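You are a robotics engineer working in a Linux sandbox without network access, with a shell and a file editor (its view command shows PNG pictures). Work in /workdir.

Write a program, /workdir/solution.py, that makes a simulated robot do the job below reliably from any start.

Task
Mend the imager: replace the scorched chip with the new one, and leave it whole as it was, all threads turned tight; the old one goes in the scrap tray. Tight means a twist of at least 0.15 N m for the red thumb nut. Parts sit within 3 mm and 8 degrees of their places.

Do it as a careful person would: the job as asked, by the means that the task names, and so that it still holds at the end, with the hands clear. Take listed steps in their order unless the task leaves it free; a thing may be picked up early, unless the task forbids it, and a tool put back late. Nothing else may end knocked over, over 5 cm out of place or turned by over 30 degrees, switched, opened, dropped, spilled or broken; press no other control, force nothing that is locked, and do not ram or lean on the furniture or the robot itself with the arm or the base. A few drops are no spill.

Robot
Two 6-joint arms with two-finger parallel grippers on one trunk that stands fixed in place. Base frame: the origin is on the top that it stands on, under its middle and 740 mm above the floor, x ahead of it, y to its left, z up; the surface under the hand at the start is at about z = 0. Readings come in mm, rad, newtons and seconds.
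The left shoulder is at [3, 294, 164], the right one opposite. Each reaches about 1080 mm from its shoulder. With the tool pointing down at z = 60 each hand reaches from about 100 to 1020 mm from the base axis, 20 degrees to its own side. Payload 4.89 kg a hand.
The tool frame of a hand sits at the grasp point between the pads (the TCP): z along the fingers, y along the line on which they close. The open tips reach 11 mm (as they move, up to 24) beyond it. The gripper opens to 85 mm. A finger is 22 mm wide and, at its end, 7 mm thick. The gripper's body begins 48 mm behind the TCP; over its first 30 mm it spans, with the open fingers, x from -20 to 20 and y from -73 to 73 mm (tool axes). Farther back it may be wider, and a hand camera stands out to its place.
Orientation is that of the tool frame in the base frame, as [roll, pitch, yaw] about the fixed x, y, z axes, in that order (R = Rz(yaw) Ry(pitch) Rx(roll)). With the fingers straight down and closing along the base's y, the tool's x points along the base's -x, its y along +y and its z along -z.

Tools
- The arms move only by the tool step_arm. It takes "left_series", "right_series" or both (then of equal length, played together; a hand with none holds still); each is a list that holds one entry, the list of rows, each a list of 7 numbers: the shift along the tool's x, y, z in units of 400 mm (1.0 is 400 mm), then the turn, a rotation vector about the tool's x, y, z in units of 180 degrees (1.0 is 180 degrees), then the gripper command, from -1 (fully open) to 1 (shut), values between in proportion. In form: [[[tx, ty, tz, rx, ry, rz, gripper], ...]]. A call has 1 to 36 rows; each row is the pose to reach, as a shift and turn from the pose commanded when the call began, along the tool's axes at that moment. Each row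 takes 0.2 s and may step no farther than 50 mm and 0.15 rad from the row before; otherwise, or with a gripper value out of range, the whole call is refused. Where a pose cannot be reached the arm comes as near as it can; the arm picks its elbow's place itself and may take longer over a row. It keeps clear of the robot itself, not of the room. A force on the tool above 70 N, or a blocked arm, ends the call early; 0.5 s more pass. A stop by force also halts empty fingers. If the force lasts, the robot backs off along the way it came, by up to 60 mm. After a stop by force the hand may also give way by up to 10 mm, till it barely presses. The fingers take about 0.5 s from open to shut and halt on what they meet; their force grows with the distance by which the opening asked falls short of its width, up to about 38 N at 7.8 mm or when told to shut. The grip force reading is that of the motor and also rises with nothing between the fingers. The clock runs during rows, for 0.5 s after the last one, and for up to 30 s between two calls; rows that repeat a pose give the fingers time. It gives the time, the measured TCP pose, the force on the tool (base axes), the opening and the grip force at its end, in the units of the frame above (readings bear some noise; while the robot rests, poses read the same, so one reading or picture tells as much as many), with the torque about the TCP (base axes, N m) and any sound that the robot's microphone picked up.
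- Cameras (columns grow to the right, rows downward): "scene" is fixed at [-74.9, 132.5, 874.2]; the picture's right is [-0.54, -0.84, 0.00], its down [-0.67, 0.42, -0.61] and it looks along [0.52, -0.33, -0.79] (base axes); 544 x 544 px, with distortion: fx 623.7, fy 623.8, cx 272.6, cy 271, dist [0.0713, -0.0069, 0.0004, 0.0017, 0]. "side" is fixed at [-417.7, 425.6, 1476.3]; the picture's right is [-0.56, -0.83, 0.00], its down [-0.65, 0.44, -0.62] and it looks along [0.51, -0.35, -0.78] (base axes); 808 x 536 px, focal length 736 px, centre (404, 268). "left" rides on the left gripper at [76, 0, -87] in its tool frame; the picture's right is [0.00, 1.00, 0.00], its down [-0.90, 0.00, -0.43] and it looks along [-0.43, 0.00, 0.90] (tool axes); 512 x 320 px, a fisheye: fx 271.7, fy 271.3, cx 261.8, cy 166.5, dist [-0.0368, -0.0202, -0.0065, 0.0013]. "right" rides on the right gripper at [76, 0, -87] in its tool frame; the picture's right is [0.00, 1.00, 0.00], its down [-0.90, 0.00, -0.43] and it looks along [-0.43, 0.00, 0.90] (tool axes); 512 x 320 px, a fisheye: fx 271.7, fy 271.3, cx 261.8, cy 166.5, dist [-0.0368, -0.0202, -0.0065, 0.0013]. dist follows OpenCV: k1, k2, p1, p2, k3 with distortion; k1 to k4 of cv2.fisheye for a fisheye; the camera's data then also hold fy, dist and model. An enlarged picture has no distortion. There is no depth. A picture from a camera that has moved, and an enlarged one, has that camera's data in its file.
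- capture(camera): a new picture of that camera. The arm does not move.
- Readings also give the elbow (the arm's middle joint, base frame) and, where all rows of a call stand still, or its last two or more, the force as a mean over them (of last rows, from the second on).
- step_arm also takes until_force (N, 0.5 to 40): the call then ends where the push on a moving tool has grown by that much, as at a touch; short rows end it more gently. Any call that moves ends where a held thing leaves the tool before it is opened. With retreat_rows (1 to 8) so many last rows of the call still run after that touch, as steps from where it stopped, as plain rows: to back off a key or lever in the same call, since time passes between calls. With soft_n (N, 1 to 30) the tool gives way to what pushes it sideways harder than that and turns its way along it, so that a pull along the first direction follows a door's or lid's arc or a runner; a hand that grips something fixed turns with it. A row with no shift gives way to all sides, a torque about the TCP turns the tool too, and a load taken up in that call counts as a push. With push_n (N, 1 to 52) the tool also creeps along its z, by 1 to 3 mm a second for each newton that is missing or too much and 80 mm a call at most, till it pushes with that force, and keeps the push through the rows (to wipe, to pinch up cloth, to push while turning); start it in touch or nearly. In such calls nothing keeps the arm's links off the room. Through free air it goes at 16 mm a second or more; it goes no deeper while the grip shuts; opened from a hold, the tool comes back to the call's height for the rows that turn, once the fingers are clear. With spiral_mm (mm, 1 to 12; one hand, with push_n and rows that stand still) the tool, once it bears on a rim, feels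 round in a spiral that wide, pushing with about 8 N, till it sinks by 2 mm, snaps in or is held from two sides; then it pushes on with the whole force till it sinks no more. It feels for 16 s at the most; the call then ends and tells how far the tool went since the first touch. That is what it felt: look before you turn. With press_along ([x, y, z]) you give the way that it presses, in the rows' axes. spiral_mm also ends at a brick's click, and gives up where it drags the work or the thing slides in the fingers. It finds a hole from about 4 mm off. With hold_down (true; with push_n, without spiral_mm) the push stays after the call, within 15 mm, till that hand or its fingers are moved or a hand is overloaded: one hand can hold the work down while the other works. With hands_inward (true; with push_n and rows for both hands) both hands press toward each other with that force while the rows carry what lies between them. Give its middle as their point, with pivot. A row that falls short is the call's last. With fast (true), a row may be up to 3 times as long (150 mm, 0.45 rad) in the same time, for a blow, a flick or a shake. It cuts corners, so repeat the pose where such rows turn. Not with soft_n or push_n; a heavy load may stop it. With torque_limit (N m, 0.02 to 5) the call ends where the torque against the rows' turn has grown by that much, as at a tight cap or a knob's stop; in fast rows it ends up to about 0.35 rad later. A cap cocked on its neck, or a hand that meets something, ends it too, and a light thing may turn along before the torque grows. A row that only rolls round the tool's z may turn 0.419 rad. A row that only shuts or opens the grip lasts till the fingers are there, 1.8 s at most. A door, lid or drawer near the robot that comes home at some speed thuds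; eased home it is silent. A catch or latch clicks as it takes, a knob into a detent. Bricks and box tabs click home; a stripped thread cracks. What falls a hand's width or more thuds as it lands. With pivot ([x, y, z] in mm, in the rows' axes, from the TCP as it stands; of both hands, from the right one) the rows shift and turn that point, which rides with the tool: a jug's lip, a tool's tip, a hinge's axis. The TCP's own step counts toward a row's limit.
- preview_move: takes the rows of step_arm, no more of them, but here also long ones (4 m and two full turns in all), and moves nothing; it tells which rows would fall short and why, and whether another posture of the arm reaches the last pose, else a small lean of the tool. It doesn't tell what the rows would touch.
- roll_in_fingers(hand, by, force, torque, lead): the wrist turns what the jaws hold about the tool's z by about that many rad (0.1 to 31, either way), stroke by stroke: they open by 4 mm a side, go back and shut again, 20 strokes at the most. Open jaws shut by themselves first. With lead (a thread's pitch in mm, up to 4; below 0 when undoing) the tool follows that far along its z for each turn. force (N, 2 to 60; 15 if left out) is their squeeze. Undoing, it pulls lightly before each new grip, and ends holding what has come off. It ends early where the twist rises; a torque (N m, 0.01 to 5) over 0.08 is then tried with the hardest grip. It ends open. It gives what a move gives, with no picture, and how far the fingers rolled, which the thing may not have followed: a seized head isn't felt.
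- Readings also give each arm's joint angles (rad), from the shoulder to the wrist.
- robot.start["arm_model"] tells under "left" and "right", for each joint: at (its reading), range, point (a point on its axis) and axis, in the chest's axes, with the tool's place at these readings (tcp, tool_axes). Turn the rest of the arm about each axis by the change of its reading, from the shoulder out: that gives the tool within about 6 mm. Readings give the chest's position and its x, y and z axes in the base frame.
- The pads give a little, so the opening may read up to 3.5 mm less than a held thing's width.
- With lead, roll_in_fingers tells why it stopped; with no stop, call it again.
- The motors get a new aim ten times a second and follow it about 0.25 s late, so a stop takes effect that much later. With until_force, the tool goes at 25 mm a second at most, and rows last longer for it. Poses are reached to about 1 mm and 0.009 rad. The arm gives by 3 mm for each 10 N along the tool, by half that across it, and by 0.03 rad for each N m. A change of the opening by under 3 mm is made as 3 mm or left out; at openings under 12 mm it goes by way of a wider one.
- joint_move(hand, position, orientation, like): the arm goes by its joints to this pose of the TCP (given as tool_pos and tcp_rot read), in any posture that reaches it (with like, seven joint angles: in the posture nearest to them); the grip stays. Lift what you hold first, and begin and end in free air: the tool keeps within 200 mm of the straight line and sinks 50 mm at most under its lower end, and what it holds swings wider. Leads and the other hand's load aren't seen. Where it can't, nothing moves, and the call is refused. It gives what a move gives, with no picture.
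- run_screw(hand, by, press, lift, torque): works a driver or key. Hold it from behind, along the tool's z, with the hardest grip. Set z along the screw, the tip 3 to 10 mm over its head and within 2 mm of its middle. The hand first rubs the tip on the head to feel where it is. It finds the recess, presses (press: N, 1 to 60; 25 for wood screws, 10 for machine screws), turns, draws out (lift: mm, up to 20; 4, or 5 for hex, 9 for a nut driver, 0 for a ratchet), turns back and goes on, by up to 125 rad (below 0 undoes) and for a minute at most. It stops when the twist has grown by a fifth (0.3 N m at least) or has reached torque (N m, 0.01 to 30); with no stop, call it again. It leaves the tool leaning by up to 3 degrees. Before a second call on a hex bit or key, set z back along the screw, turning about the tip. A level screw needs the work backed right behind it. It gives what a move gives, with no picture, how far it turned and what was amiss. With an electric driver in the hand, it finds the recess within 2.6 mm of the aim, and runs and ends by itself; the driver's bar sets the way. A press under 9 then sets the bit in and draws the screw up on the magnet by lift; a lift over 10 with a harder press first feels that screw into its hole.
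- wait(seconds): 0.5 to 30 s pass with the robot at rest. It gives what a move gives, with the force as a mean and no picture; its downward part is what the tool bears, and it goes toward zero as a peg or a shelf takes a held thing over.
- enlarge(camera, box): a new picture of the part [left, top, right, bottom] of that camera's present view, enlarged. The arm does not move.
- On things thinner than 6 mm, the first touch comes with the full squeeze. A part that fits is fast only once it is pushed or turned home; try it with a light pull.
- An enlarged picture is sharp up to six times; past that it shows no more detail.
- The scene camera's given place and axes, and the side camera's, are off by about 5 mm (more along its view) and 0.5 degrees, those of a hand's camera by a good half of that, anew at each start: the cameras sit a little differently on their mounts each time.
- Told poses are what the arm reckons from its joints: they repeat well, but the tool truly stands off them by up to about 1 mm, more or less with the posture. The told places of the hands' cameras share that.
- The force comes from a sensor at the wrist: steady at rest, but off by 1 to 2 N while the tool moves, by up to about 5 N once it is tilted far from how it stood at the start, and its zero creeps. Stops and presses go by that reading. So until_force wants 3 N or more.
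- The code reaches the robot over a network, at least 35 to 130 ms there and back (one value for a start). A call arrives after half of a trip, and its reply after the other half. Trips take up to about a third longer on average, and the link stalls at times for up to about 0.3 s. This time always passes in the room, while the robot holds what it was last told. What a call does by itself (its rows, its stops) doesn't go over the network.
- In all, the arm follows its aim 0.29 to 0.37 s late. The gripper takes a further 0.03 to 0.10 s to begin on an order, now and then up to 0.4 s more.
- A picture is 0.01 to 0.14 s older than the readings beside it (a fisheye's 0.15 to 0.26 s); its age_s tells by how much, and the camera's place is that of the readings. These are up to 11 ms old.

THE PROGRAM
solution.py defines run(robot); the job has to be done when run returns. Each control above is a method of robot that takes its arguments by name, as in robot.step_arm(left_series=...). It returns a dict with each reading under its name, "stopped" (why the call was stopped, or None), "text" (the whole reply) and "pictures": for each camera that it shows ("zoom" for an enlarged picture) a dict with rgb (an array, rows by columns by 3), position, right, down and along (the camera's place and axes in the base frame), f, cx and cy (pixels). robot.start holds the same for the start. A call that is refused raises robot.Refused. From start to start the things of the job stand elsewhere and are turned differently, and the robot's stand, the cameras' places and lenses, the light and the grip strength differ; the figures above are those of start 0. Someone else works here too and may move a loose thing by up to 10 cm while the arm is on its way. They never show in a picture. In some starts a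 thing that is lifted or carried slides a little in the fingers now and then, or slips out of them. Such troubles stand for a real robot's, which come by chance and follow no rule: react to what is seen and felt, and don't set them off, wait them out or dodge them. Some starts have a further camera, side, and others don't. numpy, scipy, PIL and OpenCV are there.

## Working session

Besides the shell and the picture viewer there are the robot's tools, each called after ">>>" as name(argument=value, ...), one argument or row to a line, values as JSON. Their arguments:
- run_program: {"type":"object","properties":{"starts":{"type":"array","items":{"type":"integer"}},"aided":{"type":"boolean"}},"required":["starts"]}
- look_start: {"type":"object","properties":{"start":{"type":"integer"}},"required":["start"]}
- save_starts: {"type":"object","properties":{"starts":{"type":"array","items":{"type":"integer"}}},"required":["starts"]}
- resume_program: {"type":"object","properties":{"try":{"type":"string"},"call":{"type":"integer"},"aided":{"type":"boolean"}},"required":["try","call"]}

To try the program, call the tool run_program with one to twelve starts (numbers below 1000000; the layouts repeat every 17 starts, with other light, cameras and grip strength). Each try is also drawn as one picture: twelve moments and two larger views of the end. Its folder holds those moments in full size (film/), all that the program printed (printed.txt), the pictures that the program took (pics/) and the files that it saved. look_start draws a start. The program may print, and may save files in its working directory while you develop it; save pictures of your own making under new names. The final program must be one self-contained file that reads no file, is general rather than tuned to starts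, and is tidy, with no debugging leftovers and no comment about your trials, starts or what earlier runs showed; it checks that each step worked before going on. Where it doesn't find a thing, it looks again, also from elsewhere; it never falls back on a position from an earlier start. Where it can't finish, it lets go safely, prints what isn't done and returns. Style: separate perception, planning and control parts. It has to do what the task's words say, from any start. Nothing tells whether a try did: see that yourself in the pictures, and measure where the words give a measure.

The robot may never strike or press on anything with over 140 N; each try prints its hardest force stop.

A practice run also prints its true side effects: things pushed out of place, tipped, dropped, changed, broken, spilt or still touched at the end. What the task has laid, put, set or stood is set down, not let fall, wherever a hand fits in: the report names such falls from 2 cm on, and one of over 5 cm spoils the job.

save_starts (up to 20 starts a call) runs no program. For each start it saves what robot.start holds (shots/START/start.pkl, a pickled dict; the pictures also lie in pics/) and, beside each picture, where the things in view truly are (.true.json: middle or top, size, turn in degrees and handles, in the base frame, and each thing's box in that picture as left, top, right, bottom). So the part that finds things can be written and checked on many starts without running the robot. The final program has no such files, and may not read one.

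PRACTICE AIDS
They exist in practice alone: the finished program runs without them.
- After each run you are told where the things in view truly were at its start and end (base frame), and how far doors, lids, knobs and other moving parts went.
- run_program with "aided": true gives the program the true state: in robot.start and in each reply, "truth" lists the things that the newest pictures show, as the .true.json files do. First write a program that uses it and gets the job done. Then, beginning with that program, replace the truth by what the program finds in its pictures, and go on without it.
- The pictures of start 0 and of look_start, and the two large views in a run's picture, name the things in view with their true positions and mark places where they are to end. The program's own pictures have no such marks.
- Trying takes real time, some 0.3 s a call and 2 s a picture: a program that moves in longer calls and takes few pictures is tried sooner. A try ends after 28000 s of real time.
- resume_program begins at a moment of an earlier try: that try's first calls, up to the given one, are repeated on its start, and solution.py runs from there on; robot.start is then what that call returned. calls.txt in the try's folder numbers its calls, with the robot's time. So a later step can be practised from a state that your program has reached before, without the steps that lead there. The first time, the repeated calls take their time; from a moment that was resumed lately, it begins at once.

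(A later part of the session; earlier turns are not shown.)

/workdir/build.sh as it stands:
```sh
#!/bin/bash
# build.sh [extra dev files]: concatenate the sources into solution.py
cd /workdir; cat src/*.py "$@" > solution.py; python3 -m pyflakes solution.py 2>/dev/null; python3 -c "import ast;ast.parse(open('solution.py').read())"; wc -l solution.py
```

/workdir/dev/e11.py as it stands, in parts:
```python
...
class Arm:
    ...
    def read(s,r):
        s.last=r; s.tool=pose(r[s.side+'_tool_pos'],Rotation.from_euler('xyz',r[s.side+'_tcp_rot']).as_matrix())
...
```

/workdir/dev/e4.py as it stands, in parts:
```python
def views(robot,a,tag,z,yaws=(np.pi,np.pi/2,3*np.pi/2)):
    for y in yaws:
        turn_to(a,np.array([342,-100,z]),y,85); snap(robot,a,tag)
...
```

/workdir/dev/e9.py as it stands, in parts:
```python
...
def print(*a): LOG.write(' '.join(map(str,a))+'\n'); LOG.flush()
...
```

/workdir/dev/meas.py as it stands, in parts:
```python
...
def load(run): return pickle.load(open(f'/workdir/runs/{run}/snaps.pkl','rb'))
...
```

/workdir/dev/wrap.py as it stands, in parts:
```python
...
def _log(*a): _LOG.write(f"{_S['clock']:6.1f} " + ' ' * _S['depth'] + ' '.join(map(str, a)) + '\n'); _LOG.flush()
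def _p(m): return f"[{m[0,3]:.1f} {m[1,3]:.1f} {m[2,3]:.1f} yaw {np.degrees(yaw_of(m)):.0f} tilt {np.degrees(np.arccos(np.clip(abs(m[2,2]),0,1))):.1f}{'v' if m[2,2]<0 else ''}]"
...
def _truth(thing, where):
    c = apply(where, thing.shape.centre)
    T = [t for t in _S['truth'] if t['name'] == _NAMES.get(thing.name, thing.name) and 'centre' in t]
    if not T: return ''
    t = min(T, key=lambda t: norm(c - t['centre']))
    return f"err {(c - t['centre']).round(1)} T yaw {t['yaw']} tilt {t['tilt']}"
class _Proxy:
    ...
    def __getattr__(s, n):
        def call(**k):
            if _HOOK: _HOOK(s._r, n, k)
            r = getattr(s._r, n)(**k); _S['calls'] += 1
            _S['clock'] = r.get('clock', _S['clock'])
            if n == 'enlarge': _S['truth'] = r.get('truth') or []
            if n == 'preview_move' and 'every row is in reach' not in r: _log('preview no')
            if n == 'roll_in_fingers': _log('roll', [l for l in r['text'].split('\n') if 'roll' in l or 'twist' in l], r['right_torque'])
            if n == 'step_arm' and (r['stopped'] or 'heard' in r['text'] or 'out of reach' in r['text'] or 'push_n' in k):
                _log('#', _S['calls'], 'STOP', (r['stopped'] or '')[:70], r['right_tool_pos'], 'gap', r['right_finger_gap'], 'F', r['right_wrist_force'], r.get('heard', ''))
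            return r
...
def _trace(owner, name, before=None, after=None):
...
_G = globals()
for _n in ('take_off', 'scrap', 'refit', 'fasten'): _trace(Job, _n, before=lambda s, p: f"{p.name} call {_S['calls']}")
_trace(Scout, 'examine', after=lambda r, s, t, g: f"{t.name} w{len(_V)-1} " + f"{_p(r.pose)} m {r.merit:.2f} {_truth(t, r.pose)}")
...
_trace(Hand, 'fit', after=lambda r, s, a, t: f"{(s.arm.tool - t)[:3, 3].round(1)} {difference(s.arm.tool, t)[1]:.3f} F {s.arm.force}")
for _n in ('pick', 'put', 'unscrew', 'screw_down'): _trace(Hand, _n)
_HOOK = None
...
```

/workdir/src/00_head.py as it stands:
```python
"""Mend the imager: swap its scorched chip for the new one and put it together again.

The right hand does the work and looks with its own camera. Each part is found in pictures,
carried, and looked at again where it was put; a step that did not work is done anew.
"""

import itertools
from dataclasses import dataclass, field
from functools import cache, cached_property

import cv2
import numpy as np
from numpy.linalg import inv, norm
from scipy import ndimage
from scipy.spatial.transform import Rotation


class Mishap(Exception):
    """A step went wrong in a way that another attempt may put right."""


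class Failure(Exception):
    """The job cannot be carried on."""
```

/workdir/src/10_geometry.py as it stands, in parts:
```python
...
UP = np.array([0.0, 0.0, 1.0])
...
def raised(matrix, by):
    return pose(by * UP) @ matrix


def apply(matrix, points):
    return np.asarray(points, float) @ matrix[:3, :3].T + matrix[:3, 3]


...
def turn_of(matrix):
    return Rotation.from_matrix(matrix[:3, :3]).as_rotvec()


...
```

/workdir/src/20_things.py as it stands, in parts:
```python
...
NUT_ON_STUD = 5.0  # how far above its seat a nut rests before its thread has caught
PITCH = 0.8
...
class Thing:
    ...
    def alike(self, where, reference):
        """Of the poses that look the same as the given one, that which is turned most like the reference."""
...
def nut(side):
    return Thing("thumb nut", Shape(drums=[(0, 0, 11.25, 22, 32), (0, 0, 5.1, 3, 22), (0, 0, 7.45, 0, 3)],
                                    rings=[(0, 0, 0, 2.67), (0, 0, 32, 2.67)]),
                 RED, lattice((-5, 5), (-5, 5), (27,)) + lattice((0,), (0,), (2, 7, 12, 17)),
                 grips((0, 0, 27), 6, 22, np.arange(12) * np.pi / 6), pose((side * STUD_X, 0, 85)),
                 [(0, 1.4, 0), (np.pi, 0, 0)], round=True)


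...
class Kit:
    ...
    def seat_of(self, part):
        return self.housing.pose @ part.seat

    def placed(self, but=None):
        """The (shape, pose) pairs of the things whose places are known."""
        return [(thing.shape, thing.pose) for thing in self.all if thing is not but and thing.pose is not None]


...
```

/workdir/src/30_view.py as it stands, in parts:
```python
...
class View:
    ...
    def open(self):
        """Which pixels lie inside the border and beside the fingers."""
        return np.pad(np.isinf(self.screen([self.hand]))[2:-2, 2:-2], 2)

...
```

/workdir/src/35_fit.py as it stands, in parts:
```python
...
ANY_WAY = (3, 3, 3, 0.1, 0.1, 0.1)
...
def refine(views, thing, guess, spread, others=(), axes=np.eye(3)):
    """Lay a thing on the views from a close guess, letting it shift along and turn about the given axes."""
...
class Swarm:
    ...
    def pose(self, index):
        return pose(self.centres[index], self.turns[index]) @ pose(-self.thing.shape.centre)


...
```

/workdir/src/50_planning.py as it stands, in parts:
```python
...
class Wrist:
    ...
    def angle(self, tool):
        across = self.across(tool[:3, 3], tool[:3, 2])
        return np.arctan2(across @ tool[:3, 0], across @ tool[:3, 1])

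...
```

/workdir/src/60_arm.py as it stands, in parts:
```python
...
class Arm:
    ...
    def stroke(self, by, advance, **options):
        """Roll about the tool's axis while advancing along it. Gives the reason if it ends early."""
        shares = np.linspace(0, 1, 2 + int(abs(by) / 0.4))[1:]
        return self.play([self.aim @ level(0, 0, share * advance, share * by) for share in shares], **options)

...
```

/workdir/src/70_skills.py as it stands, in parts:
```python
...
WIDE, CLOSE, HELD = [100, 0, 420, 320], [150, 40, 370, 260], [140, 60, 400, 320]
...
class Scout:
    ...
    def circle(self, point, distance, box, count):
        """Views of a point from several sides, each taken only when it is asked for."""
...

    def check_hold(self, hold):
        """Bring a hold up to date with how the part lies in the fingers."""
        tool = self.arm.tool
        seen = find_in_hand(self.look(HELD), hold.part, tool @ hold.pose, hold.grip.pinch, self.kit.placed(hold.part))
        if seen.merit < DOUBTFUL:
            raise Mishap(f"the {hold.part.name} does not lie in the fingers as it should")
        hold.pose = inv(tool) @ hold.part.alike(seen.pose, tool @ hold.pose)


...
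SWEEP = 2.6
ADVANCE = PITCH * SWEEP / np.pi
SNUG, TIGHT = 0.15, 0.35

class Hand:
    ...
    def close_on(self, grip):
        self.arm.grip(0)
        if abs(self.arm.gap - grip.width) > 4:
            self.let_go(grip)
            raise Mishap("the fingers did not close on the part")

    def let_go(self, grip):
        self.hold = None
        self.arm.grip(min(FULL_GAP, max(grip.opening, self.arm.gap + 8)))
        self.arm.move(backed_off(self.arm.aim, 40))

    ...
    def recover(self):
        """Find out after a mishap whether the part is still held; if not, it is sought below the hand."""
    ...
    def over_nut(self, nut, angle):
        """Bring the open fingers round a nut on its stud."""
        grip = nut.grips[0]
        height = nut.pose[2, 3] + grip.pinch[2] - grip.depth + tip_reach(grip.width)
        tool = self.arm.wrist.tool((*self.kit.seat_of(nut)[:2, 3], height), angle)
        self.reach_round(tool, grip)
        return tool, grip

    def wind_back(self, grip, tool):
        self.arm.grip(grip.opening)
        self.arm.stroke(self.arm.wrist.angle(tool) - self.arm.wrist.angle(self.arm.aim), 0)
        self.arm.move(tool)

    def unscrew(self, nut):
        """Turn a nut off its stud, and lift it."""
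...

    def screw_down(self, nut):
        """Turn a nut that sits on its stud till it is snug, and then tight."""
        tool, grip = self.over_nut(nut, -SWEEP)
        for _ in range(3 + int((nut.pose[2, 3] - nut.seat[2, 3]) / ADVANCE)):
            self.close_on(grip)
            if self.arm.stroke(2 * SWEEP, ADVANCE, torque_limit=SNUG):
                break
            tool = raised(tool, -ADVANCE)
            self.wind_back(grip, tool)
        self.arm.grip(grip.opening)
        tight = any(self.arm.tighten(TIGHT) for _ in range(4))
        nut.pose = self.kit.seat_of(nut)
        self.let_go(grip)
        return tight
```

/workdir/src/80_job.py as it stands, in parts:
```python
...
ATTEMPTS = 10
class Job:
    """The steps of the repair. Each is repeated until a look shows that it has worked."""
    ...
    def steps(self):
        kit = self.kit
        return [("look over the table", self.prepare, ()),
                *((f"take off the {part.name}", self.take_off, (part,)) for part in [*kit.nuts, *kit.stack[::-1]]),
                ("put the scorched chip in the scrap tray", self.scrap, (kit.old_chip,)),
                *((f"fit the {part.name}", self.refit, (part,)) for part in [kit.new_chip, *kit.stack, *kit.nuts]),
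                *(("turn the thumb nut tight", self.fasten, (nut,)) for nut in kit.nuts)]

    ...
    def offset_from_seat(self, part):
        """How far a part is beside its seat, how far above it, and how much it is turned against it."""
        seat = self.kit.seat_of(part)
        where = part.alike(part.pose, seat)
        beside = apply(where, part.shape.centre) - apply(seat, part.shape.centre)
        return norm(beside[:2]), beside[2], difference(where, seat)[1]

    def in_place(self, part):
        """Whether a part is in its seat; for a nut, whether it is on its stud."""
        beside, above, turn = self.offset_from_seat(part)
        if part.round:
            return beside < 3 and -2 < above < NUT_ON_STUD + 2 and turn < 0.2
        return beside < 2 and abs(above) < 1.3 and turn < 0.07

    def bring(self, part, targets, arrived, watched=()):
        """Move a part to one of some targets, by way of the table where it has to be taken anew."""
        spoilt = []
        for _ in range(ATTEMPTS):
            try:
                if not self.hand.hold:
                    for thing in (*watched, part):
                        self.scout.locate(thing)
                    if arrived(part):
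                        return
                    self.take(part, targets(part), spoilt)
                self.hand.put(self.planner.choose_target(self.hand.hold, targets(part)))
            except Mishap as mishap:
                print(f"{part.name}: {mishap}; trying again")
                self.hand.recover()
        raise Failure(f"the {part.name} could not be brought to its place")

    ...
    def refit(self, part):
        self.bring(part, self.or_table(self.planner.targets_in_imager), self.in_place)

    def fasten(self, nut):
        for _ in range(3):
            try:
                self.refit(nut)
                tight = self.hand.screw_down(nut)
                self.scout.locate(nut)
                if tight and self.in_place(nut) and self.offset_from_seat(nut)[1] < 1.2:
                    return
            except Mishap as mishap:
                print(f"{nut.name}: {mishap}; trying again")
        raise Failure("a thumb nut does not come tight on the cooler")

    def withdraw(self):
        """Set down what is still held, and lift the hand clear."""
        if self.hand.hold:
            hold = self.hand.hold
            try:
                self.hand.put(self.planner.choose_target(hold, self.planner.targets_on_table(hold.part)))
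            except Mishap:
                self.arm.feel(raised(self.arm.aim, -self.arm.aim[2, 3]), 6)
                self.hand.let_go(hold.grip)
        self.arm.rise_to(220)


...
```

View /workdir/pics/a.png

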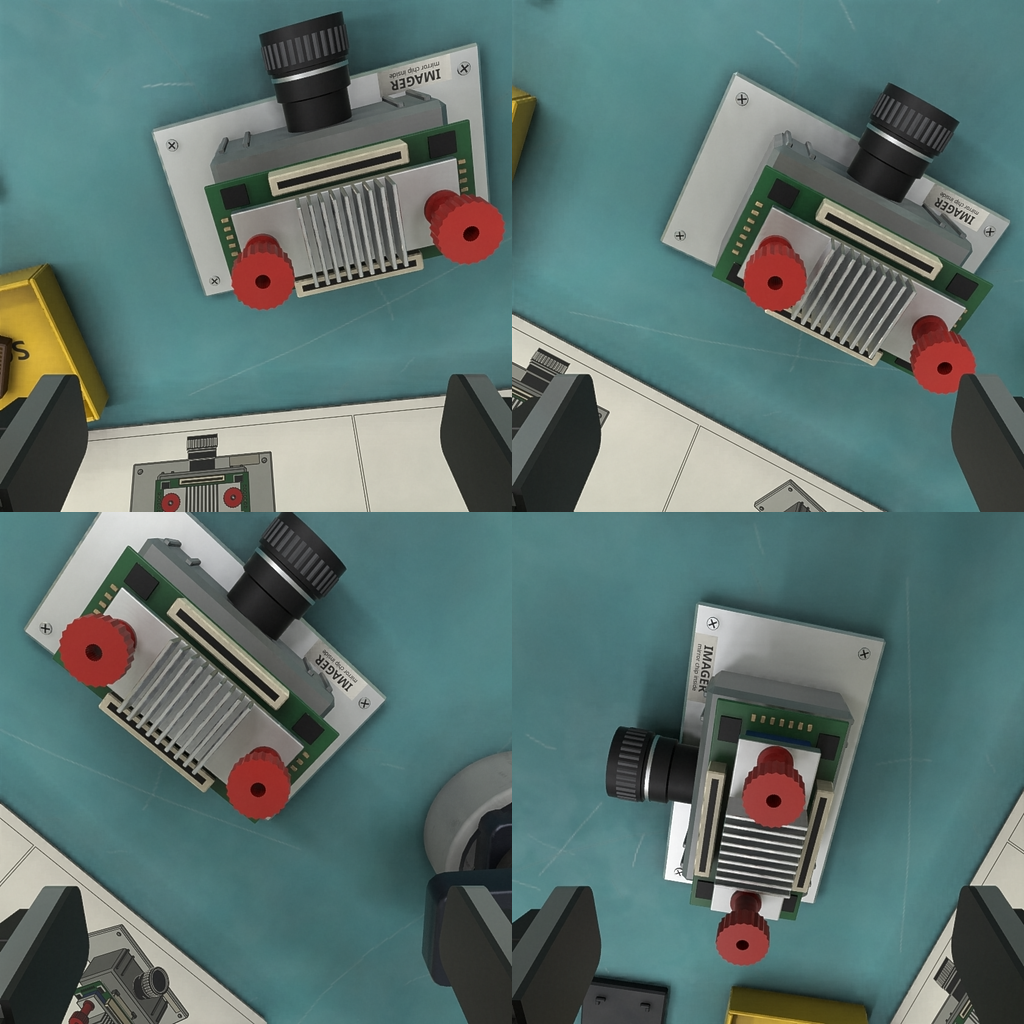

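```bash
cd /workdir && sed -n '430,440p' runs/015_start1/calls.txt | cut -c1-150; tail -2 runs/015_start1/calls.txt | cut -c1-150; grep -n "slipped" -B4 -A7 runs/015_start0/log.txt | cut -c1-180 | head -70; cat runs/014_start0/solution.py | tail -25
```

```text
430 762.2 s step_arm
431 762.4 s preview_move
432 763.9 s step_arm
433 764.1 s enlarge
434 764.3 s preview_move
435 766.3 s step_arm
436 766.5 s enlarge
437 771.7 s step_arm
438 774.7 s step_arm
439 776.0 s step_arm
440 780.0 s step_arm
710 1713.4 s enlarge
711 1716.0 s step_arm
12- 146.9   pull -> 7.6 z 134.9 
13- 162.1   pull -> 0.1 z 138.0 
14- 164.1  choose_target -> [442.0 -132.0 0.0 yaw -150 tilt 0.0] False tool [442.0 -132.0 45.6 yaw -150 tilt 0.0v] 
15- 167.9   # 84 STOP stopped in row 16 (right hand): the held thing left the tool; the comm [415.4, -132.7, 107.0] gap 0.0 F [-0.2, -0.7, 0.1] thud
16: 167.9   put !! the part slipped out of the fingers
17- 176.8   search -> thumb nut w[12, 13] [403.0 -134.6 0.1 yaw -147 tilt 0.3] 0.84 
18- 176.8  examine -> thumb nut w13 [403.1 -134.5 0.0 yaw -147 tilt 0.0] m 0.83 err [ 0.1 -0.5  0. ] T yaw 35.0 tilt 0 
19- 176.8 take_off thumb nut call 92
20- 180.5  examine -> thumb nut w14 [341.8 -63.9 85.0 yaw -90 tilt 1.1] m 0.81 err [ 0.1 -1.   0. ] T yaw -90.0 tilt 0 
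21- 249.5   pull -> 5.3 z 134.5 
22- 264.5   pull -> 7.3 z 135.1 
23- 279.0   pull -> 0.2 z 139.0 
--
36- 337.0  choose_grasp -> (-44, 0, 5) turn 0.0 tool [342.1 -57.2 99.5 yaw -90 tilt 0.0v] q7 -1.0 
37- 346.5   find_in_hand -> w24 m 0.90 d [-1.   0.2  1.3] [ 0.     0.016 -0.004] err [ 0.4 -0.1 -0.4] T yaw -90.0 tilt 0 
38- 349.7  choose_target -> [468.0 -196.0 0.0 yaw -90 tilt 0.0] False tool [468.2 -153.4 28.8 yaw -90 tilt 0.9v] 
39- 352.3   # 189 STOP stopped in row 10 (right hand): the held thing left the tool; the comm [468.1, -152.6, 73.0] gap 0.0 F [-0.4, -0.6, -0.6] 
40: 352.3   put !! the part slipped out of the fingers
41- 360.9   search -> backing plate w[25, 26] [464.8 -193.2 0.2 yaw -90 tilt 1.4] 0.84 
42- 360.9  examine -> backing plate w26 [465.0 -193.2 0.0 yaw -90 tilt 0.0] m 0.83 err [ 0.  -1.2  0. ] T yaw -90.0 tilt 0 
43- 360.9 take_off driver board call 197
44- 365.3  examine -> driver board w27 [342.8 -100.8 69.9 yaw -90 tilt 0.1] m 0.93 err [ 0.8 -0.8 -0.6] T yaw -90.0 tilt 0 
45- 365.3  choose_grasp -> (0, 0, 7) turn 0.0 tool [342.0 -101.2 92.5 yaw -90 tilt 0.0v] q7 -1.0 
46- 374.4   find_in_hand -> w28 m 0.86 d [-0.7 -0.3 -0.3] [-0.004  0.005  0.   ] err [ 0.  -0.4 -0.2] T yaw -90.0 tilt 0 
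47- 377.6  choose_target -> [70.0 -130.0 0.0 yaw -90 tilt 0.0] False tool [69.7 -130.7 22.2 yaw -90 tilt 0.3v] 
--
79- 541.1  choose_grasp -> (0, 0, 5) turn 0.0 tool [470.4 -70.9 24.9 yaw -90 tilt 0.0v] q7 -1.1 
80- 549.2   find_in_hand -> w53 m 0.95 d [-0.5  0.1  0.6] [-0.001 -0.002 -0.003] err [-0.2 -0.1 -0.6] T yaw -90.0 tilt 0 
81- 552.5  choose_target -> [342.0 -101.2 62.0 yaw -90 tilt 0.0] True tool [342.1 -101.7 87.5 yaw -90 tilt 0.1v] 
82- 553.9   # 314 STOP stopped in row 3 (right hand): the held thing left the tool; the comma [417.1, -81.7, 90.7] gap 0.0 F [0.2, -0.8, -1.2] 
83: 553.9   put !! the part slipped out of the fingers
84- 562.4   search -> contact frame w[54, 55] [458.8 -73.1 -0.4 yaw -88 tilt 0.6] 0.85 
85- 562.4  examine -> contact frame w55 [458.7 -73.1 -0.0 yaw -88 tilt 0.0] m 0.84 err [-0.3 -1.1 -0. ] T yaw -88.0 tilt 0 
86- 565.7  examine -> contact frame w56 [458.9 -72.9 -0.0 yaw -88 tilt 0.0] m 0.95 err [-0.1 -0.9 -0. ] T yaw -88.0 tilt 0 
87- 565.7  choose_grasp -> (0, 0, 5) turn 0.0 tool [458.9 -72.9 24.9 yaw -88 tilt 0.0v] q7 -1.1 
88- 575.6   find_in_hand -> w57 m 0.95 d [-0.8  0.5  0.7] [ 0.     0.003 -0.002] err [-0.3 -0.2 -0.6] T yaw -88.0 tilt 0 
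89- 579.0  choose_target -> [342.0 -101.2 62.0 yaw -90 tilt 0.0] True tool [342.6 -102.1 87.6 yaw -90 tilt 0.2v] 
90- 581.7   find_in_hand -> w58 m 0.85 d [ 0.  -0.2  0.7] [ 0.001 -0.001  0.   ] err [-0.5 -0.  -1.4] T yaw -90.0 tilt 0 
        self.arm.move(raised(self.arm.aim, max(0, 220 - self.arm.aim[2, 3])))


def run(robot):
    job = Job(robot)
    steps = job.steps()
    try:
        while steps:
            _, step, things = steps[0]
            step(*things)
            steps.pop(0)
        print("The imager is mended.")
    except (Failure, Mishap, robot.Refused) as trouble:
        print(f"Stopped: {trouble}. Not done: {'; '.join(name for name, _, _ in steps)}.")
    try:
        job.withdraw()
    except (Mishap, robot.Refused) as trouble:
        print(f"The hand could not be drawn clear: {trouble}")

def run(robot):
    a=Arm(robot,'right'); print(robot.start['left_tool_pos'], robot.start['right_tool_pos'], a.wrist.length, a.wrist.offset)
    for goal in (raised(a.aim,90), a.wrist.tool((342,-101,176),1.0)):
        path=a.wrist.route(a.aim,goal)+[goal]*2
        r=robot.step_arm(**a._series(path)); a._read(r); a.aim=a.tool
        print(len(path), r['stopped'], [l for l in r['text'].split('\n') if not l.startswith(('left_','chest','right_f','right_t','right_e'))], r['right_tool_pos'])
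```

```bash
cd /workdir && cat > dev/exp1.py <<'EOF'

def _exp(robot):
    job = Job(robot); kit = job.kit; H = job.hand
    d = _pk.load(open('/workdir/runs/015_start1/views.pkl', 'rb'))[77]
    for t, p in zip(kit.all, d['poses']): t.pose = p
    job.scout.mount = d['mount']
    def state(tag):
        vs = list(job.scout.circle(apply(kit.housing.pose, 90 * UP), 100, CLOSE, 3))
        out = []
        for t in (kit.cooler, *kit.nuts):
            s = refine(vs, t, t.pose, ANY_WAY, kit.placed(t)); t.pose = s.pose
            rel = inv(kit.seat_of(t)) @ t.alike(s.pose, kit.seat_of(t))
            out.append(f"z {rel[2,3]:.2f} tilt {np.degrees(turn_of(rel)[:2]).round(1)} m{s.merit:.2f}")
        print(tag, out, [(t['centre'][2], t['tilt']) for t in _S['truth'] if 'nut' in t['name'] or 'cooler' in t['name']])
    def turn(nut, strokes, limit=0.1):
        tool, grip = H.over_nut(nut, -SWEEP); done = 0
        for k in strokes:
            H.close_on(grip); a0 = job.arm.wrist.angle(job.arm.tool)
            stop = job.arm.stroke(2 * SWEEP * k, ADVANCE * k, torque_limit=limit)
            done += job.arm.wrist.angle(job.arm.tool) - a0
            if stop: print('stop'); break
            tool = raised(tool, -ADVANCE * k); H.wind_back(grip, tool)
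        H.let_go(grip); nut.pose = raised(nut.pose, -done * PITCH / 2 / np.pi); return round(done, 2)
    A, B = kit.nuts
    state('start')
    state(('B', turn(B, [1, 1, 1])))
    state(('B', turn(B, [1, 1])))
    state(('A', turn(A, [1] * 6)))
    for k in range(5):
        state(('A', turn(A, [0.3])))
        if kit.cooler.pose[2, 2] < np.cos(0.02): break
    for k in range(10):
        state(('B', turn(B, [0.4])))
        if k >= 6: break
_run = _exp
EOF
./build.sh dev/wrap.py dev/exp1.py
```

```text
1627 solution.py
```

>>> resume_program(
  try="015_start1",
  call=433,
  aided=true,
)

```text
start 1: the program ran to its end; ended at 1305 s after 286 calls; force stops 0; side effects: none; picture: runs/016_start1/film.png
truly, at the start (base frame, mm): new chip middle [344.0, -358.0, 5.0], turned -83.0 degrees; chip driver board middle [171.0, -112.0, 76.0], turned -45.0 degrees; backing plate middle [171.0, -112.0, 76.0], turned -45.0 degrees; finned chip cooler middle [171.0, -112.0, 90.0], turned -45.0 degrees; red thumb nut middle [145.0, -86.0, 101.0], turned -45.0 degrees; red thumb nut middle [197.0, -138.0, 101.0], turned -45.0 degrees; scrap tray top [378.0, -237.0, 4.0], turned -45.0 degrees; imager leaflet middle [363.0, 44.0, 133.0], turned -52.0 degrees; scrap tray middle [378.0, -237.0, 13.0], turned -45.0 degrees
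truly, at the end (base frame, mm): new chip middle [171.0, -112.0, 57.0], turned -44.0 degrees; chip driver board middle [171.0, -111.0, 77.0], turned -45.0 degrees; backing plate middle [171.0, -111.0, 76.0], turned -45.0 degrees; finned chip cooler middle [171.0, -112.0, 90.0], turned -45.0 degrees; red thumb nut middle [145.0, -86.0, 101.0], turned -140.0 degrees; red thumb nut middle [197.0, -138.0, 101.0], turned 92.0 degrees; scorched chip middle [379.0, -237.0, 9.0], turned -165.0 degrees; scrap tray top [378.0, -237.0, 4.0], turned -45.0 degrees; imager leaflet middle [363.0, 44.0, 133.0], turned -52.0 degrees; chip carrier middle [276.0, -311.0, 6.0], turned -45.0 degrees; scrap tray middle [378.0, -237.0, 13.0], turned -45.0 degrees
start ['z -0.92 tilt [0.5 0.2] m0.90', 'z 4.24 tilt [-0.1  0.1] m0.86', 'z 4.13 tilt [ 0.  -0.3] m0.84'] [(90.0, 0), (106.0, 0), (106.0, 0)]
('B', np.float64(15.6)) ['z -0.61 tilt [0.1 0. ] m0.81', 'z 4.81 tilt [0.4 0.4] m0.83', 'z 2.78 tilt [-0.5 -0.9] m0.82'] [(90.0, 0), (104.0, 0), (106.0, 0)]
('B', np.float64(10.39)) ['z -0.29 tilt [-0.1 -0. ] m0.83', 'z 4.61 tilt [-0.3  0.3] m0.85', 'z 1.27 tilt [ 0.1 -0.3] m0.86'] [(90.0, 0), (102.0, 0), (106.0, 0)]
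('A', np.float64(31.19)) ['z -0.38 tilt [-0.1 -0.1] m0.83', 'z 0.67 tilt [-0.1  0.2] m0.87', 'z 1.13 tilt [ 0.1 -0.3] m0.87'] [(90.0, 0), (102.0, 0), (102.0, 0)]
('A', np.float64(1.57)) ['z -0.15 tilt [-0.1  0. ] m0.84', 'z 0.60 tilt [0.  0.3] m0.88', 'z 1.27 tilt [ 0.  -0.1] m0.87'] [(90.0, 0), (102.0, 0), (102.0, 0)]
('A', np.float64(1.56)) ['z -0.02 tilt [-0.2  0. ] m0.83', 'z 0.50 tilt [0.2 0.2] m0.88', 'z 1.38 tilt [ 0.  -0.1] m0.86'] [(90.0, 0), (102.0, 0), (101.0, 0)]
('A', np.float64(1.56)) ['z -0.54 tilt [-0.1 -0.2] m0.83', 'z 0.15 tilt [0.  0.2] m0.87', 'z 1.28 tilt [ 0.1 -0.4] m0.87'] [(90.0, 0), (102.0, 0), (101.0, 0)]
stop
('A', np.float64(1.28)) ['z 0.17 tilt [0.2 1.2] m0.86', 'z -0.01 tilt [0.2 0.1] m0.86', 'z 1.26 tilt [-0.2 -0.3] m0.85'] [(91.0, 1), (102.0, 0), (101.0, 0)]
('B', np.float64(2.08)) ['z 0.25 tilt [-0.   0.8] m0.83', 'z 0.18 tilt [-0.2  0.9] m0.87', 'z 1.03 tilt [ 0.1 -0.3] m0.85'] [(91.0, 1), (102.0, 0), (101.0, 0)]
('B', np.float64(2.08)) ['z -0.22 tilt [-0.1  0.5] m0.83', 'z 0.09 tilt [0.1 0.3] m0.87', 'z 0.74 tilt [-0.1 -0.5] m0.86'] [(90.0, 1), (102.0, 0), (101.0, 0)]
('B', np.float64(2.07)) ['z -0.01 tilt [-0.2  0.3] m0.83', 'z 0.00 tilt [0.3 1.6] m0.83', 'z 0.42 tilt [ 0.5 -0.1] m0.86'] [(90.0, 0), (102.0, 0), (101.0, 0)]
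stop
('B', np.float64(1.2)) ['z -0.33 tilt [0.2 0.7] m0.86', 'z -0.12 tilt [-0.   0.3] m0.86', 'z 0.24 tilt [ 0.2 -1. ] m0.85'] [(90.0, 0), (102.0, 0), (101.0, 0)]
stop
('B', np.float64(0.37)) ['z -0.15 tilt [0.2 0.4] m0.88', 'z 0.29 tilt [-0.1  0.2] m0.86', 'z 0.42 tilt [ 0.  -0.4] m0.85'] [(90.0, 0), (101.0, 0), (101.0, 0)]
stop
('B', np.float64(0.09)) ['z -0.04 tilt [-0.2  0.3] m0.84', 'z 0.10 tilt [-0.   1.2] m0.86', 'z 0.31 tilt [-0.1 -0.2] m0.85'] [(90.0, 0), (101.0, 0), (101.0, 0)]
stop
('B', np.float64(0.4)) ['z -0.27 tilt [0.1 0.4] m0.87', 'z 0.08 tilt [-0.1  0.2] m0.85', 'z 0.10 tilt [ 0.  -0.3] m0.86'] [(90.0, 0), (101.0, 0), (101.0, 0)]
```

```bash
cd /workdir && python3 - <<'EOF'
def sub(f,a,b,n=1):
    s=open(f).read(); assert s.count(a)>=1,(f,a); open(f,'w').write(s.replace(a,b) if n==0 else s.replace(a,b,n))
f='src/70_skills.py'
a=open(f).read(); i=a.index('    def screw_down(self')
a=a[:i]+'''    def screw_down(self, nut, by):
        """Turn a nut so far down its stud, unless it comes to bear before that."""
        tool, grip = self.over_nut(nut, -SWEEP)
        strokes = int(np.ceil(by / ADVANCE))
        for stroke in range(strokes):
            if stroke:
                self.wind_back(grip, raised(tool, -stroke * by / strokes))
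            self.close_on(grip)
            bears = self.arm.stroke(2 * np.pi * by / strokes / PITCH, by / strokes, torque_limit=SNUG)
            nut.pose = raised(nut.pose, -by / strokes)
            if bears:
                break
        self.let_go(grip)

    def tighten(self, nut, torque):
        """Turn a nut on till the twist has risen to a torque."""
        _, grip = self.over_nut(nut, 0)
        reached = any(self.arm.tighten(torque) for _ in range(3))
        self.let_go(grip)
        if not reached:
            raise Mishap("the nut turns without coming tight")
        nut.pose = self.kit.seat_of(nut)


'''
open(f,'w').write(a)
sub(f,'SNUG, TIGHT = 0.15, 0.35','SNUG, TIGHT = 0.12, 0.35')
sub(f,'''    def check_hold''','''    def gauge(self, thing):
        """Measure a thing that has been located more exactly, from all sides."""
        views = list(self.circle(thing.centre, 100, CLOSE, 3))
        thing.pose = refine(views, thing, thing.pose, ANY_WAY, self.kit.placed(thing)).pose

    def check_hold''')
f='src/80_job.py'
a=open(f).read(); i=a.index('    def fasten(self'); j=a.index('    def withdraw')
a=a[:i]+'''    def run_down(self, nut):
        """Put a nut on its stud and turn it down to just above the cooler; anew if its thread does not catch."""
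        before = np.inf
        for _ in range(ATTEMPTS):
            self.refit(nut)
            self.scout.gauge(nut)
            gap = self.offset_from_seat(nut)[1]
            if gap < 1.4:
                return
            with self.attempt(nut):
                if gap > max(before, NUT_ON_STUD) - 1:
                    before = np.inf
                    self.hand.unscrew(nut)
                else:
                    before = gap
                    self.hand.screw_down(nut, min(gap, NUT_ON_STUD - 0.5) - 0.8)
        raise Failure("a thumb nut does not go down its stud")

    def fasten(self):
        """Tighten the nuts in turn, since one alone would tip the stack, and see that all sits as it should."""
        kit = self.kit
        for _ in range(3):
            with self.attempt(kit.nuts[0]):
                for torque, nut in itertools.product((SNUG, TIGHT), kit.nuts):
                    self.hand.tighten(nut, torque)
                for part in (kit.cooler, *kit.nuts):
                    self.scout.gauge(part)
                    if not self.in_place(part) or self.offset_from_seat(part)[1] > 1.3:
                        raise Mishap(f"the {part.name} does not sit down")
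                return
        raise Failure("the thumb nuts do not come tight on the cooler")

'''+a[j:]
open(f,'w').write(a)
sub(f,'''                *((f"fit the {part.name}", self.refit, (part,)) for part in [kit.new_chip, *kit.stack, *kit.nuts]),
                *(("turn the thumb nut tight", self.fasten, (nut,)) for nut in kit.nuts)]''',
'''                *((f"fit the {part.name}", self.refit, (part,)) for part in [kit.new_chip, *kit.stack]),
                *(("screw on the thumb nut", self.run_down, (nut,)) for nut in kit.nuts),
                ("turn the thumb nuts tight", self.fasten, ())]''')
sub(f,'''            try:
                if not self.hand.hold:''','''            with self.attempt(part):
                if not self.hand.hold:''')
sub(f,'''targets(part)))
            except Mishap as mishap:
                print(f"{part.name}: {mishap}; trying again")
                self.hand.recover()
''','''targets(part)))
''')
sub(f,'''    def bring(self''','''    @contextmanager
    def attempt(self, part):
        try:
            yield
        except Mishap as mishap:
            print(f"{part.name}: {mishap}; trying again")
            self.hand.recover()

    def bring(self''')
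sub('src/00_head.py','from dataclasses','from contextlib import contextmanager\nfrom dataclasses')
f='dev/wrap.py'
sub(f,'''for _n in ('take_off', 'scrap', 'refit', 'fasten'): _trace(Job, _n, before=lambda s, p: f"{p.name} call {_S['calls']}")''',
'''def _save(job):
    _pk.dump(dict(poses=[t.pose for t in job.kit.all], ground=job.ground.__dict__, mount=job.scout.mount, step=_S['step']), open(f"state{_S['step']:02d}.pkl", 'wb'))
_steps = Job.steps
def _steps2(job):
    def wrapped(k, name, f):
        def g(*a):
            _S['step'] = k; _save(job); _log(f"== {k} {name} call {_S['calls']}"); f(*a)
        return g
    steps = [(name, wrapped(k, name, f), a) for k, (name, f, a) in enumerate(_steps(job))]
    if _RESUME:
        d = _pk.load(open(f'/workdir/runs/{_RESUME[0]}/state{_RESUME[1]:02d}.pkl', 'rb'))
        for t, p in zip(job.kit.all, d['poses']): t.pose = p
        job.ground.__dict__.update(d['ground']); job.scout.mount = d['mount']; job.arm.opening = job.arm.gap
        steps = steps[_RESUME[1]:_RESUME[2]]
    return steps
Job.steps = _steps2; _RESUME = None
_trace(Scout, 'gauge', after=lambda r, s, t: f"{t.name} {_p(t.pose)} {_truth(t, t.pose)}")''')
sub(f,"'screw_down'): _trace","'screw_down', 'tighten', 'reach_round', 'close_on'): _trace")
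sub(f,"if _HOOK: _HOOK(s._r, n, k)\n            r = getattr(s._r, n)(**k);","r = (_HOOK and _HOOK(s._r, n, k)) or getattr(s._r, n)(**k);")
EOF
./build.sh dev/wrap.py
```

```text
1647 solution.py
```

>>> run_program(
  starts=[2,3,5,10,14,15],
  aided=true,
)

```text
start 2: the program ran to its end; ended at 1583 s after 832 calls; force stops 0; side effects: none; picture: runs/017_start2/film.png
truly, at the start (base frame, mm): new chip middle [132.0, -237.0, 5.0], turned 117.0 degrees; chip driver board middle [242.0, -112.0, 76.0], turned -45.0 degrees; backing plate middle [242.0, -112.0, 76.0], turned -45.0 degrees; finned chip cooler middle [242.0, -112.0, 90.0], turned -45.0 degrees; red thumb nut middle [216.0, -86.0, 101.0], turned -45.0 degrees; red thumb nut middle [268.0, -138.0, 101.0], turned -45.0 degrees; scorched chip middle [242.0, -112.0, 57.0], turned -45.0 degrees; scrap tray top [449.0, -237.0, 4.0], turned -45.0 degrees; imager leaflet middle [306.0, 77.0, 133.0], turned -41.0 degrees; chip carrier middle [346.0, -311.0, 6.0], turned -45.0 degrees
truly, at the end (base frame, mm): new chip middle [242.0, -112.0, 57.0], turned 134.0 degrees; chip driver board middle [242.0, -112.0, 77.0], turned -45.0 degrees; backing plate middle [241.0, -112.0, 76.0], turned -46.0 degrees; finned chip cooler middle [241.0, -112.0, 90.0], turned -45.0 degrees; red thumb nut middle [268.0, -138.0, 101.0], turned 16.0 degrees; red thumb nut middle [216.0, -86.0, 101.0], turned -47.0 degrees; scorched chip middle [449.0, -237.0, 9.0], turned 15.0 degrees; scrap tray top [449.0, -237.0, 4.0], turned -45.0 degrees; imager leaflet middle [306.0, 77.0, 133.0], turned -41.0 degrees; chip carrier middle [346.0, -311.0, 6.0], turned -45.0 degrees; scrap tray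 middle [449.0, -237.0, 13.0], turned -45.0 degrees
thumb nut: the fingers did not close on the part; trying again
thumb nut: the cooler does not sit down; trying again
The imager is mended.

start 3: the program ran to its end; ended at 7 s after 3 calls; force stops 0; side effects: none; picture: runs/017_start3/film.png
truly, at the start (base frame, mm): new chip middle [174.0, -108.0, 10.0], turned 105.0 degrees; chip driver board middle [242.0, -182.0, 76.0], turned -45.0 degrees; backing plate middle [242.0, -182.0, 76.0], turned -45.0 degrees; finned chip cooler middle [242.0, -182.0, 90.0], turned -45.0 degrees; red thumb nut middle [216.0, -156.0, 101.0], turned -45.0 degrees; red thumb nut middle [268.0, -209.0, 101.0], turned -45.0 degrees; scrap tray top [449.0, -308.0, 4.0], turned -45.0 degrees; imager leaflet middle [360.0, 95.0, 133.0], turned -37.0 degrees; scrap tray middle [449.0, -308.0, 13.0], turned -45.0 degrees; chip carrier middle [346.0, -382.0, 6.0], turned -45.0 degrees
truly, at the end (base frame, mm): new chip middle [174.0, -108.0, 10.0], turned 105.0 degrees; chip driver board middle [242.0, -182.0, 76.0], turned -45.0 degrees; backing plate middle [242.0, -182.0, 76.0], turned -45.0 degrees; finned chip cooler middle [242.0, -182.0, 90.0], turned -45.0 degrees; red thumb nut middle [216.0, -156.0, 101.0], turned -45.0 degrees; red thumb nut middle [268.0, -209.0, 101.0], turned -45.0 degrees; scrap tray top [449.0, -308.0, 4.0], turned -45.0 degrees; imager leaflet middle [360.0, 95.0, 133.0], turned -37.0 degrees; scrap tray middle [449.0, -308.0, 13.0], turned -45.0 degrees; chip carrier middle [346.0, -382.0, 6.0], turned -45.0 degrees
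Stopped: the arm was stopped on its way: stopped in row 15 (left hand): the arm was blocked (forearm on something outside); the commanded pose is now the measured one. Not done: look over the table; take off the thumb nut; take off the thumb nut; take off the cooler; take off the backing plate; take off the driver board; take off the contact frame; put the scorched chip in the scrap tray; fit the new chip; fit the contact frame; fit the driver board; fit the backing plate; fit the cooler; screw on the thumb nut; screw on the thumb nut; turn the thumb nuts tight.

start 5: the program ran to its end; ended at 1172 s after 612 calls; force stops 0; side effects: none; picture: runs/017_start5/film.png
truly, at the start (base frame, mm): new chip middle [109.0, -293.0, 5.0], turned 121.0 degrees; chip driver board middle [206.0, -147.0, 76.0], turned -45.0 degrees; backing plate middle [206.0, -147.0, 76.0], turned -45.0 degrees; finned chip cooler middle [206.0, -147.0, 90.0], turned -45.0 degrees; red thumb nut middle [180.0, -121.0, 101.0], turned -45.0 degrees; red thumb nut middle [233.0, -173.0, 101.0], turned -45.0 degrees; scrap tray top [414.0, -272.0, 4.0], turned -45.0 degrees; scrap tray middle [414.0, -272.0, 13.0], turned -45.0 degrees; imager leaflet middle [261.0, 85.0, 133.0], turned -31.0 degrees; chip carrier middle [311.0, -346.0, 6.0], turned -45.0 degrees
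truly, at the end (base frame, mm): new chip middle [207.0, -147.0, 57.0], turned 135.0 degrees; chip driver board middle [207.0, -147.0, 77.0], turned -45.0 degrees; backing plate middle [207.0, -147.0, 76.0], turned -46.0 degrees; finned chip cooler middle [206.0, -147.0, 90.0], turned -45.0 degrees; red thumb nut middle [180.0, -121.0, 101.0], turned 129.0 degrees; red thumb nut middle [233.0, -173.0, 101.0], turned 90.0 degrees; scorched chip middle [414.0, -273.0, 9.0], turned -165.0 degrees; scrap tray top [414.0, -272.0, 4.0], turned -45.0 degrees; imager leaflet middle [261.0, 85.0, 133.0], turned -31.0 degrees; chip carrier middle [311.0, -346.0, 6.0], turned -45.0 degrees; scrap tray middle [414.0, -272.0, 13.0], turned -45.0 degrees
contact frame: the fingers did not close on the part; trying again
The imager is mended.

start 10: the program ran to its end; ended at 1161 s after 647 calls; force stops 0; side effects: none; picture: runs/017_start10/film.png
truly, at the start (base frame, mm): new chip middle [114.0, -267.0, 5.0], turned 64.0 degrees; chip driver board middle [171.0, -112.0, 76.0], turned -45.0 degrees; backing plate middle [171.0, -112.0, 76.0], turned -45.0 degrees; finned chip cooler middle [171.0, -112.0, 90.0], turned -45.0 degrees; red thumb nut middle [145.0, -86.0, 101.0], turned -45.0 degrees; red thumb nut middle [197.0, -138.0, 101.0], turned -45.0 degrees; scrap tray top [378.0, -237.0, 4.0], turned -45.0 degrees; imager leaflet middle [422.0, 23.0, 133.0], turned -35.0 degrees; scrap tray middle [378.0, -237.0, 13.0], turned -45.0 degrees; chip carrier middle [276.0, -311.0, 6.0], turned -45.0 degrees
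truly, at the end (base frame, mm): new chip middle [171.0, -111.0, 57.0], turned 135.0 degrees; chip driver board middle [171.0, -112.0, 77.0], turned -46.0 degrees; backing plate middle [171.0, -112.0, 76.0], turned -45.0 degrees; finned chip cooler middle [171.0, -112.0, 90.0], turned -46.0 degrees; red thumb nut middle [145.0, -86.0, 101.0], turned 160.0 degrees; red thumb nut middle [197.0, -138.0, 101.0], turned 101.0 degrees; scorched chip middle [379.0, -237.0, 9.0], turned 15.0 degrees; scrap tray top [378.0, -237.0, 4.0], turned -45.0 degrees; imager leaflet middle [422.0, 23.0, 133.0], turned -35.0 degrees; chip carrier middle [276.0, -311.0, 6.0], turned -45.0 degrees; scrap tray middle [378.0, -237.0, 13.0], turned -45.0 degrees
cooler: the part slipped out of the fingers; trying again
backing plate: the fingers did not close on the part; trying again
cooler: the part slipped out of the fingers; trying again
The imager is mended.

start 14: the program ran to its end; ended at 1151 s after 624 calls; force stops 0; side effects: none; picture: runs/017_start14/film.png
truly, at the start (base frame, mm): new chip middle [231.0, -198.0, 10.0], turned 98.0 degrees; chip driver board middle [171.0, -112.0, 76.0], turned -45.0 degrees; backing plate middle [171.0, -112.0, 76.0], turned -45.0 degrees; finned chip cooler middle [171.0, -112.0, 90.0], turned -45.0 degrees; red thumb nut middle [145.0, -86.0, 101.0], turned -45.0 degrees; red thumb nut middle [197.0, -138.0, 101.0], turned -45.0 degrees; scorched chip middle [171.0, -112.0, 57.0], turned -45.0 degrees; scrap tray top [124.0, -258.0, 4.0], turned -40.0 degrees; imager leaflet middle [391.0, 53.0, 133.0], turned -39.0 degrees; chip carrier middle [276.0, -311.0, 6.0], turned -45.0 degrees
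truly, at the end (base frame, mm): new chip middle [171.0, -111.0, 57.0], turned 135.0 degrees; chip driver board middle [171.0, -111.0, 77.0], turned -45.0 degrees; backing plate middle [171.0, -111.0, 76.0], turned -45.0 degrees; finned chip cooler middle [171.0, -112.0, 90.0], turned -45.0 degrees; red thumb nut middle [145.0, -86.0, 101.0], turned 131.0 degrees; red thumb nut middle [197.0, -138.0, 101.0], turned 78.0 degrees; scorched chip middle [124.0, -258.0, 9.0], turned 81.0 degrees; scrap tray top [124.0, -258.0, 4.0], turned -40.0 degrees; scrap tray middle [124.0, -258.0, 13.0], turned -40.0 degrees; imager leaflet middle [391.0, 53.0, 133.0], turned -39.0 degrees; chip carrier middle [276.0, -311.0, 6.0], turned -45.0 degrees
The imager is mended.

start 15: the program ran to its end; ended at 1169 s after 604 calls; force stops 0; side effects: none; picture: runs/017_start15/film.png
truly, at the start (base frame, mm): new chip middle [224.0, -259.0, 11.0], turned 21.0 degrees; chip driver board middle [342.0, -100.0, 76.0], turned -90.0 degrees; backing plate middle [342.0, -100.0, 76.0], turned -90.0 degrees; finned chip cooler middle [342.0, -100.0, 90.0], turned -90.0 degrees; red thumb nut middle [342.0, -63.0, 101.0], turned -90.0 degrees; red thumb nut middle [342.0, -137.0, 101.0], turned -90.0 degrees; scrap tray top [374.0, -315.0, 4.0], turned -90.0 degrees; scrap tray middle [374.0, -315.0, 13.0], turned -90.0 degrees; imager leaflet middle [617.0, -101.0, 133.0], turned -109.0 degrees; chip carrier middle [263.0, -260.0, 6.0], turned -85.0 degrees
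truly, at the end (base frame, mm): new chip middle [342.0, -100.0, 57.0], turned -90.0 degrees; chip driver board middle [342.0, -100.0, 77.0], turned -90.0 degrees; finned chip cooler middle [342.0, -100.0, 90.0], turned -90.0 degrees; red thumb nut middle [342.0, -63.0, 101.0], turned -163.0 degrees; red thumb nut middle [342.0, -137.0, 101.0], turned -58.0 degrees; scorched chip middle [374.0, -315.0, 9.0], turned -180.0 degrees; scrap tray top [374.0, -315.0, 4.0], turned -90.0 degrees; imager leaflet middle [617.0, -101.0, 133.0], turned -109.0 degrees; chip carrier middle [263.0, -260.0, 6.0], turned -85.0 degrees; scrap tray middle [374.0, -315.0, 13.0], turned -90.0 degrees
The imager is mended.
```

```bash
cd /workdir && cat runs/017_start3/log.txt | cut -c1-250; cat runs/017_start3/calls.txt; ls runs/017_start3/film
```

```text
   0.0 == 0 look over the table call 0
   6.0 # 2 STOP stopped in row 15 (left hand): the arm was blocked (forearm on somethi [653.4, -282.1, 303.8] gap 85.0 F [-0.1, -0.2, 0.1] 
   7.3 END 0.5482558
1 1.8 s step_arm
2 6.0 s step_arm
3 7.3 s step_arm
00_0s.png
01_0s.png
02_0s.png
03_6s.png
04_6s.png
05_6s.png
06_6s.png
07_6s.png
08_6s.png
09_7s.png
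10_7s.png
11_7s.png
```

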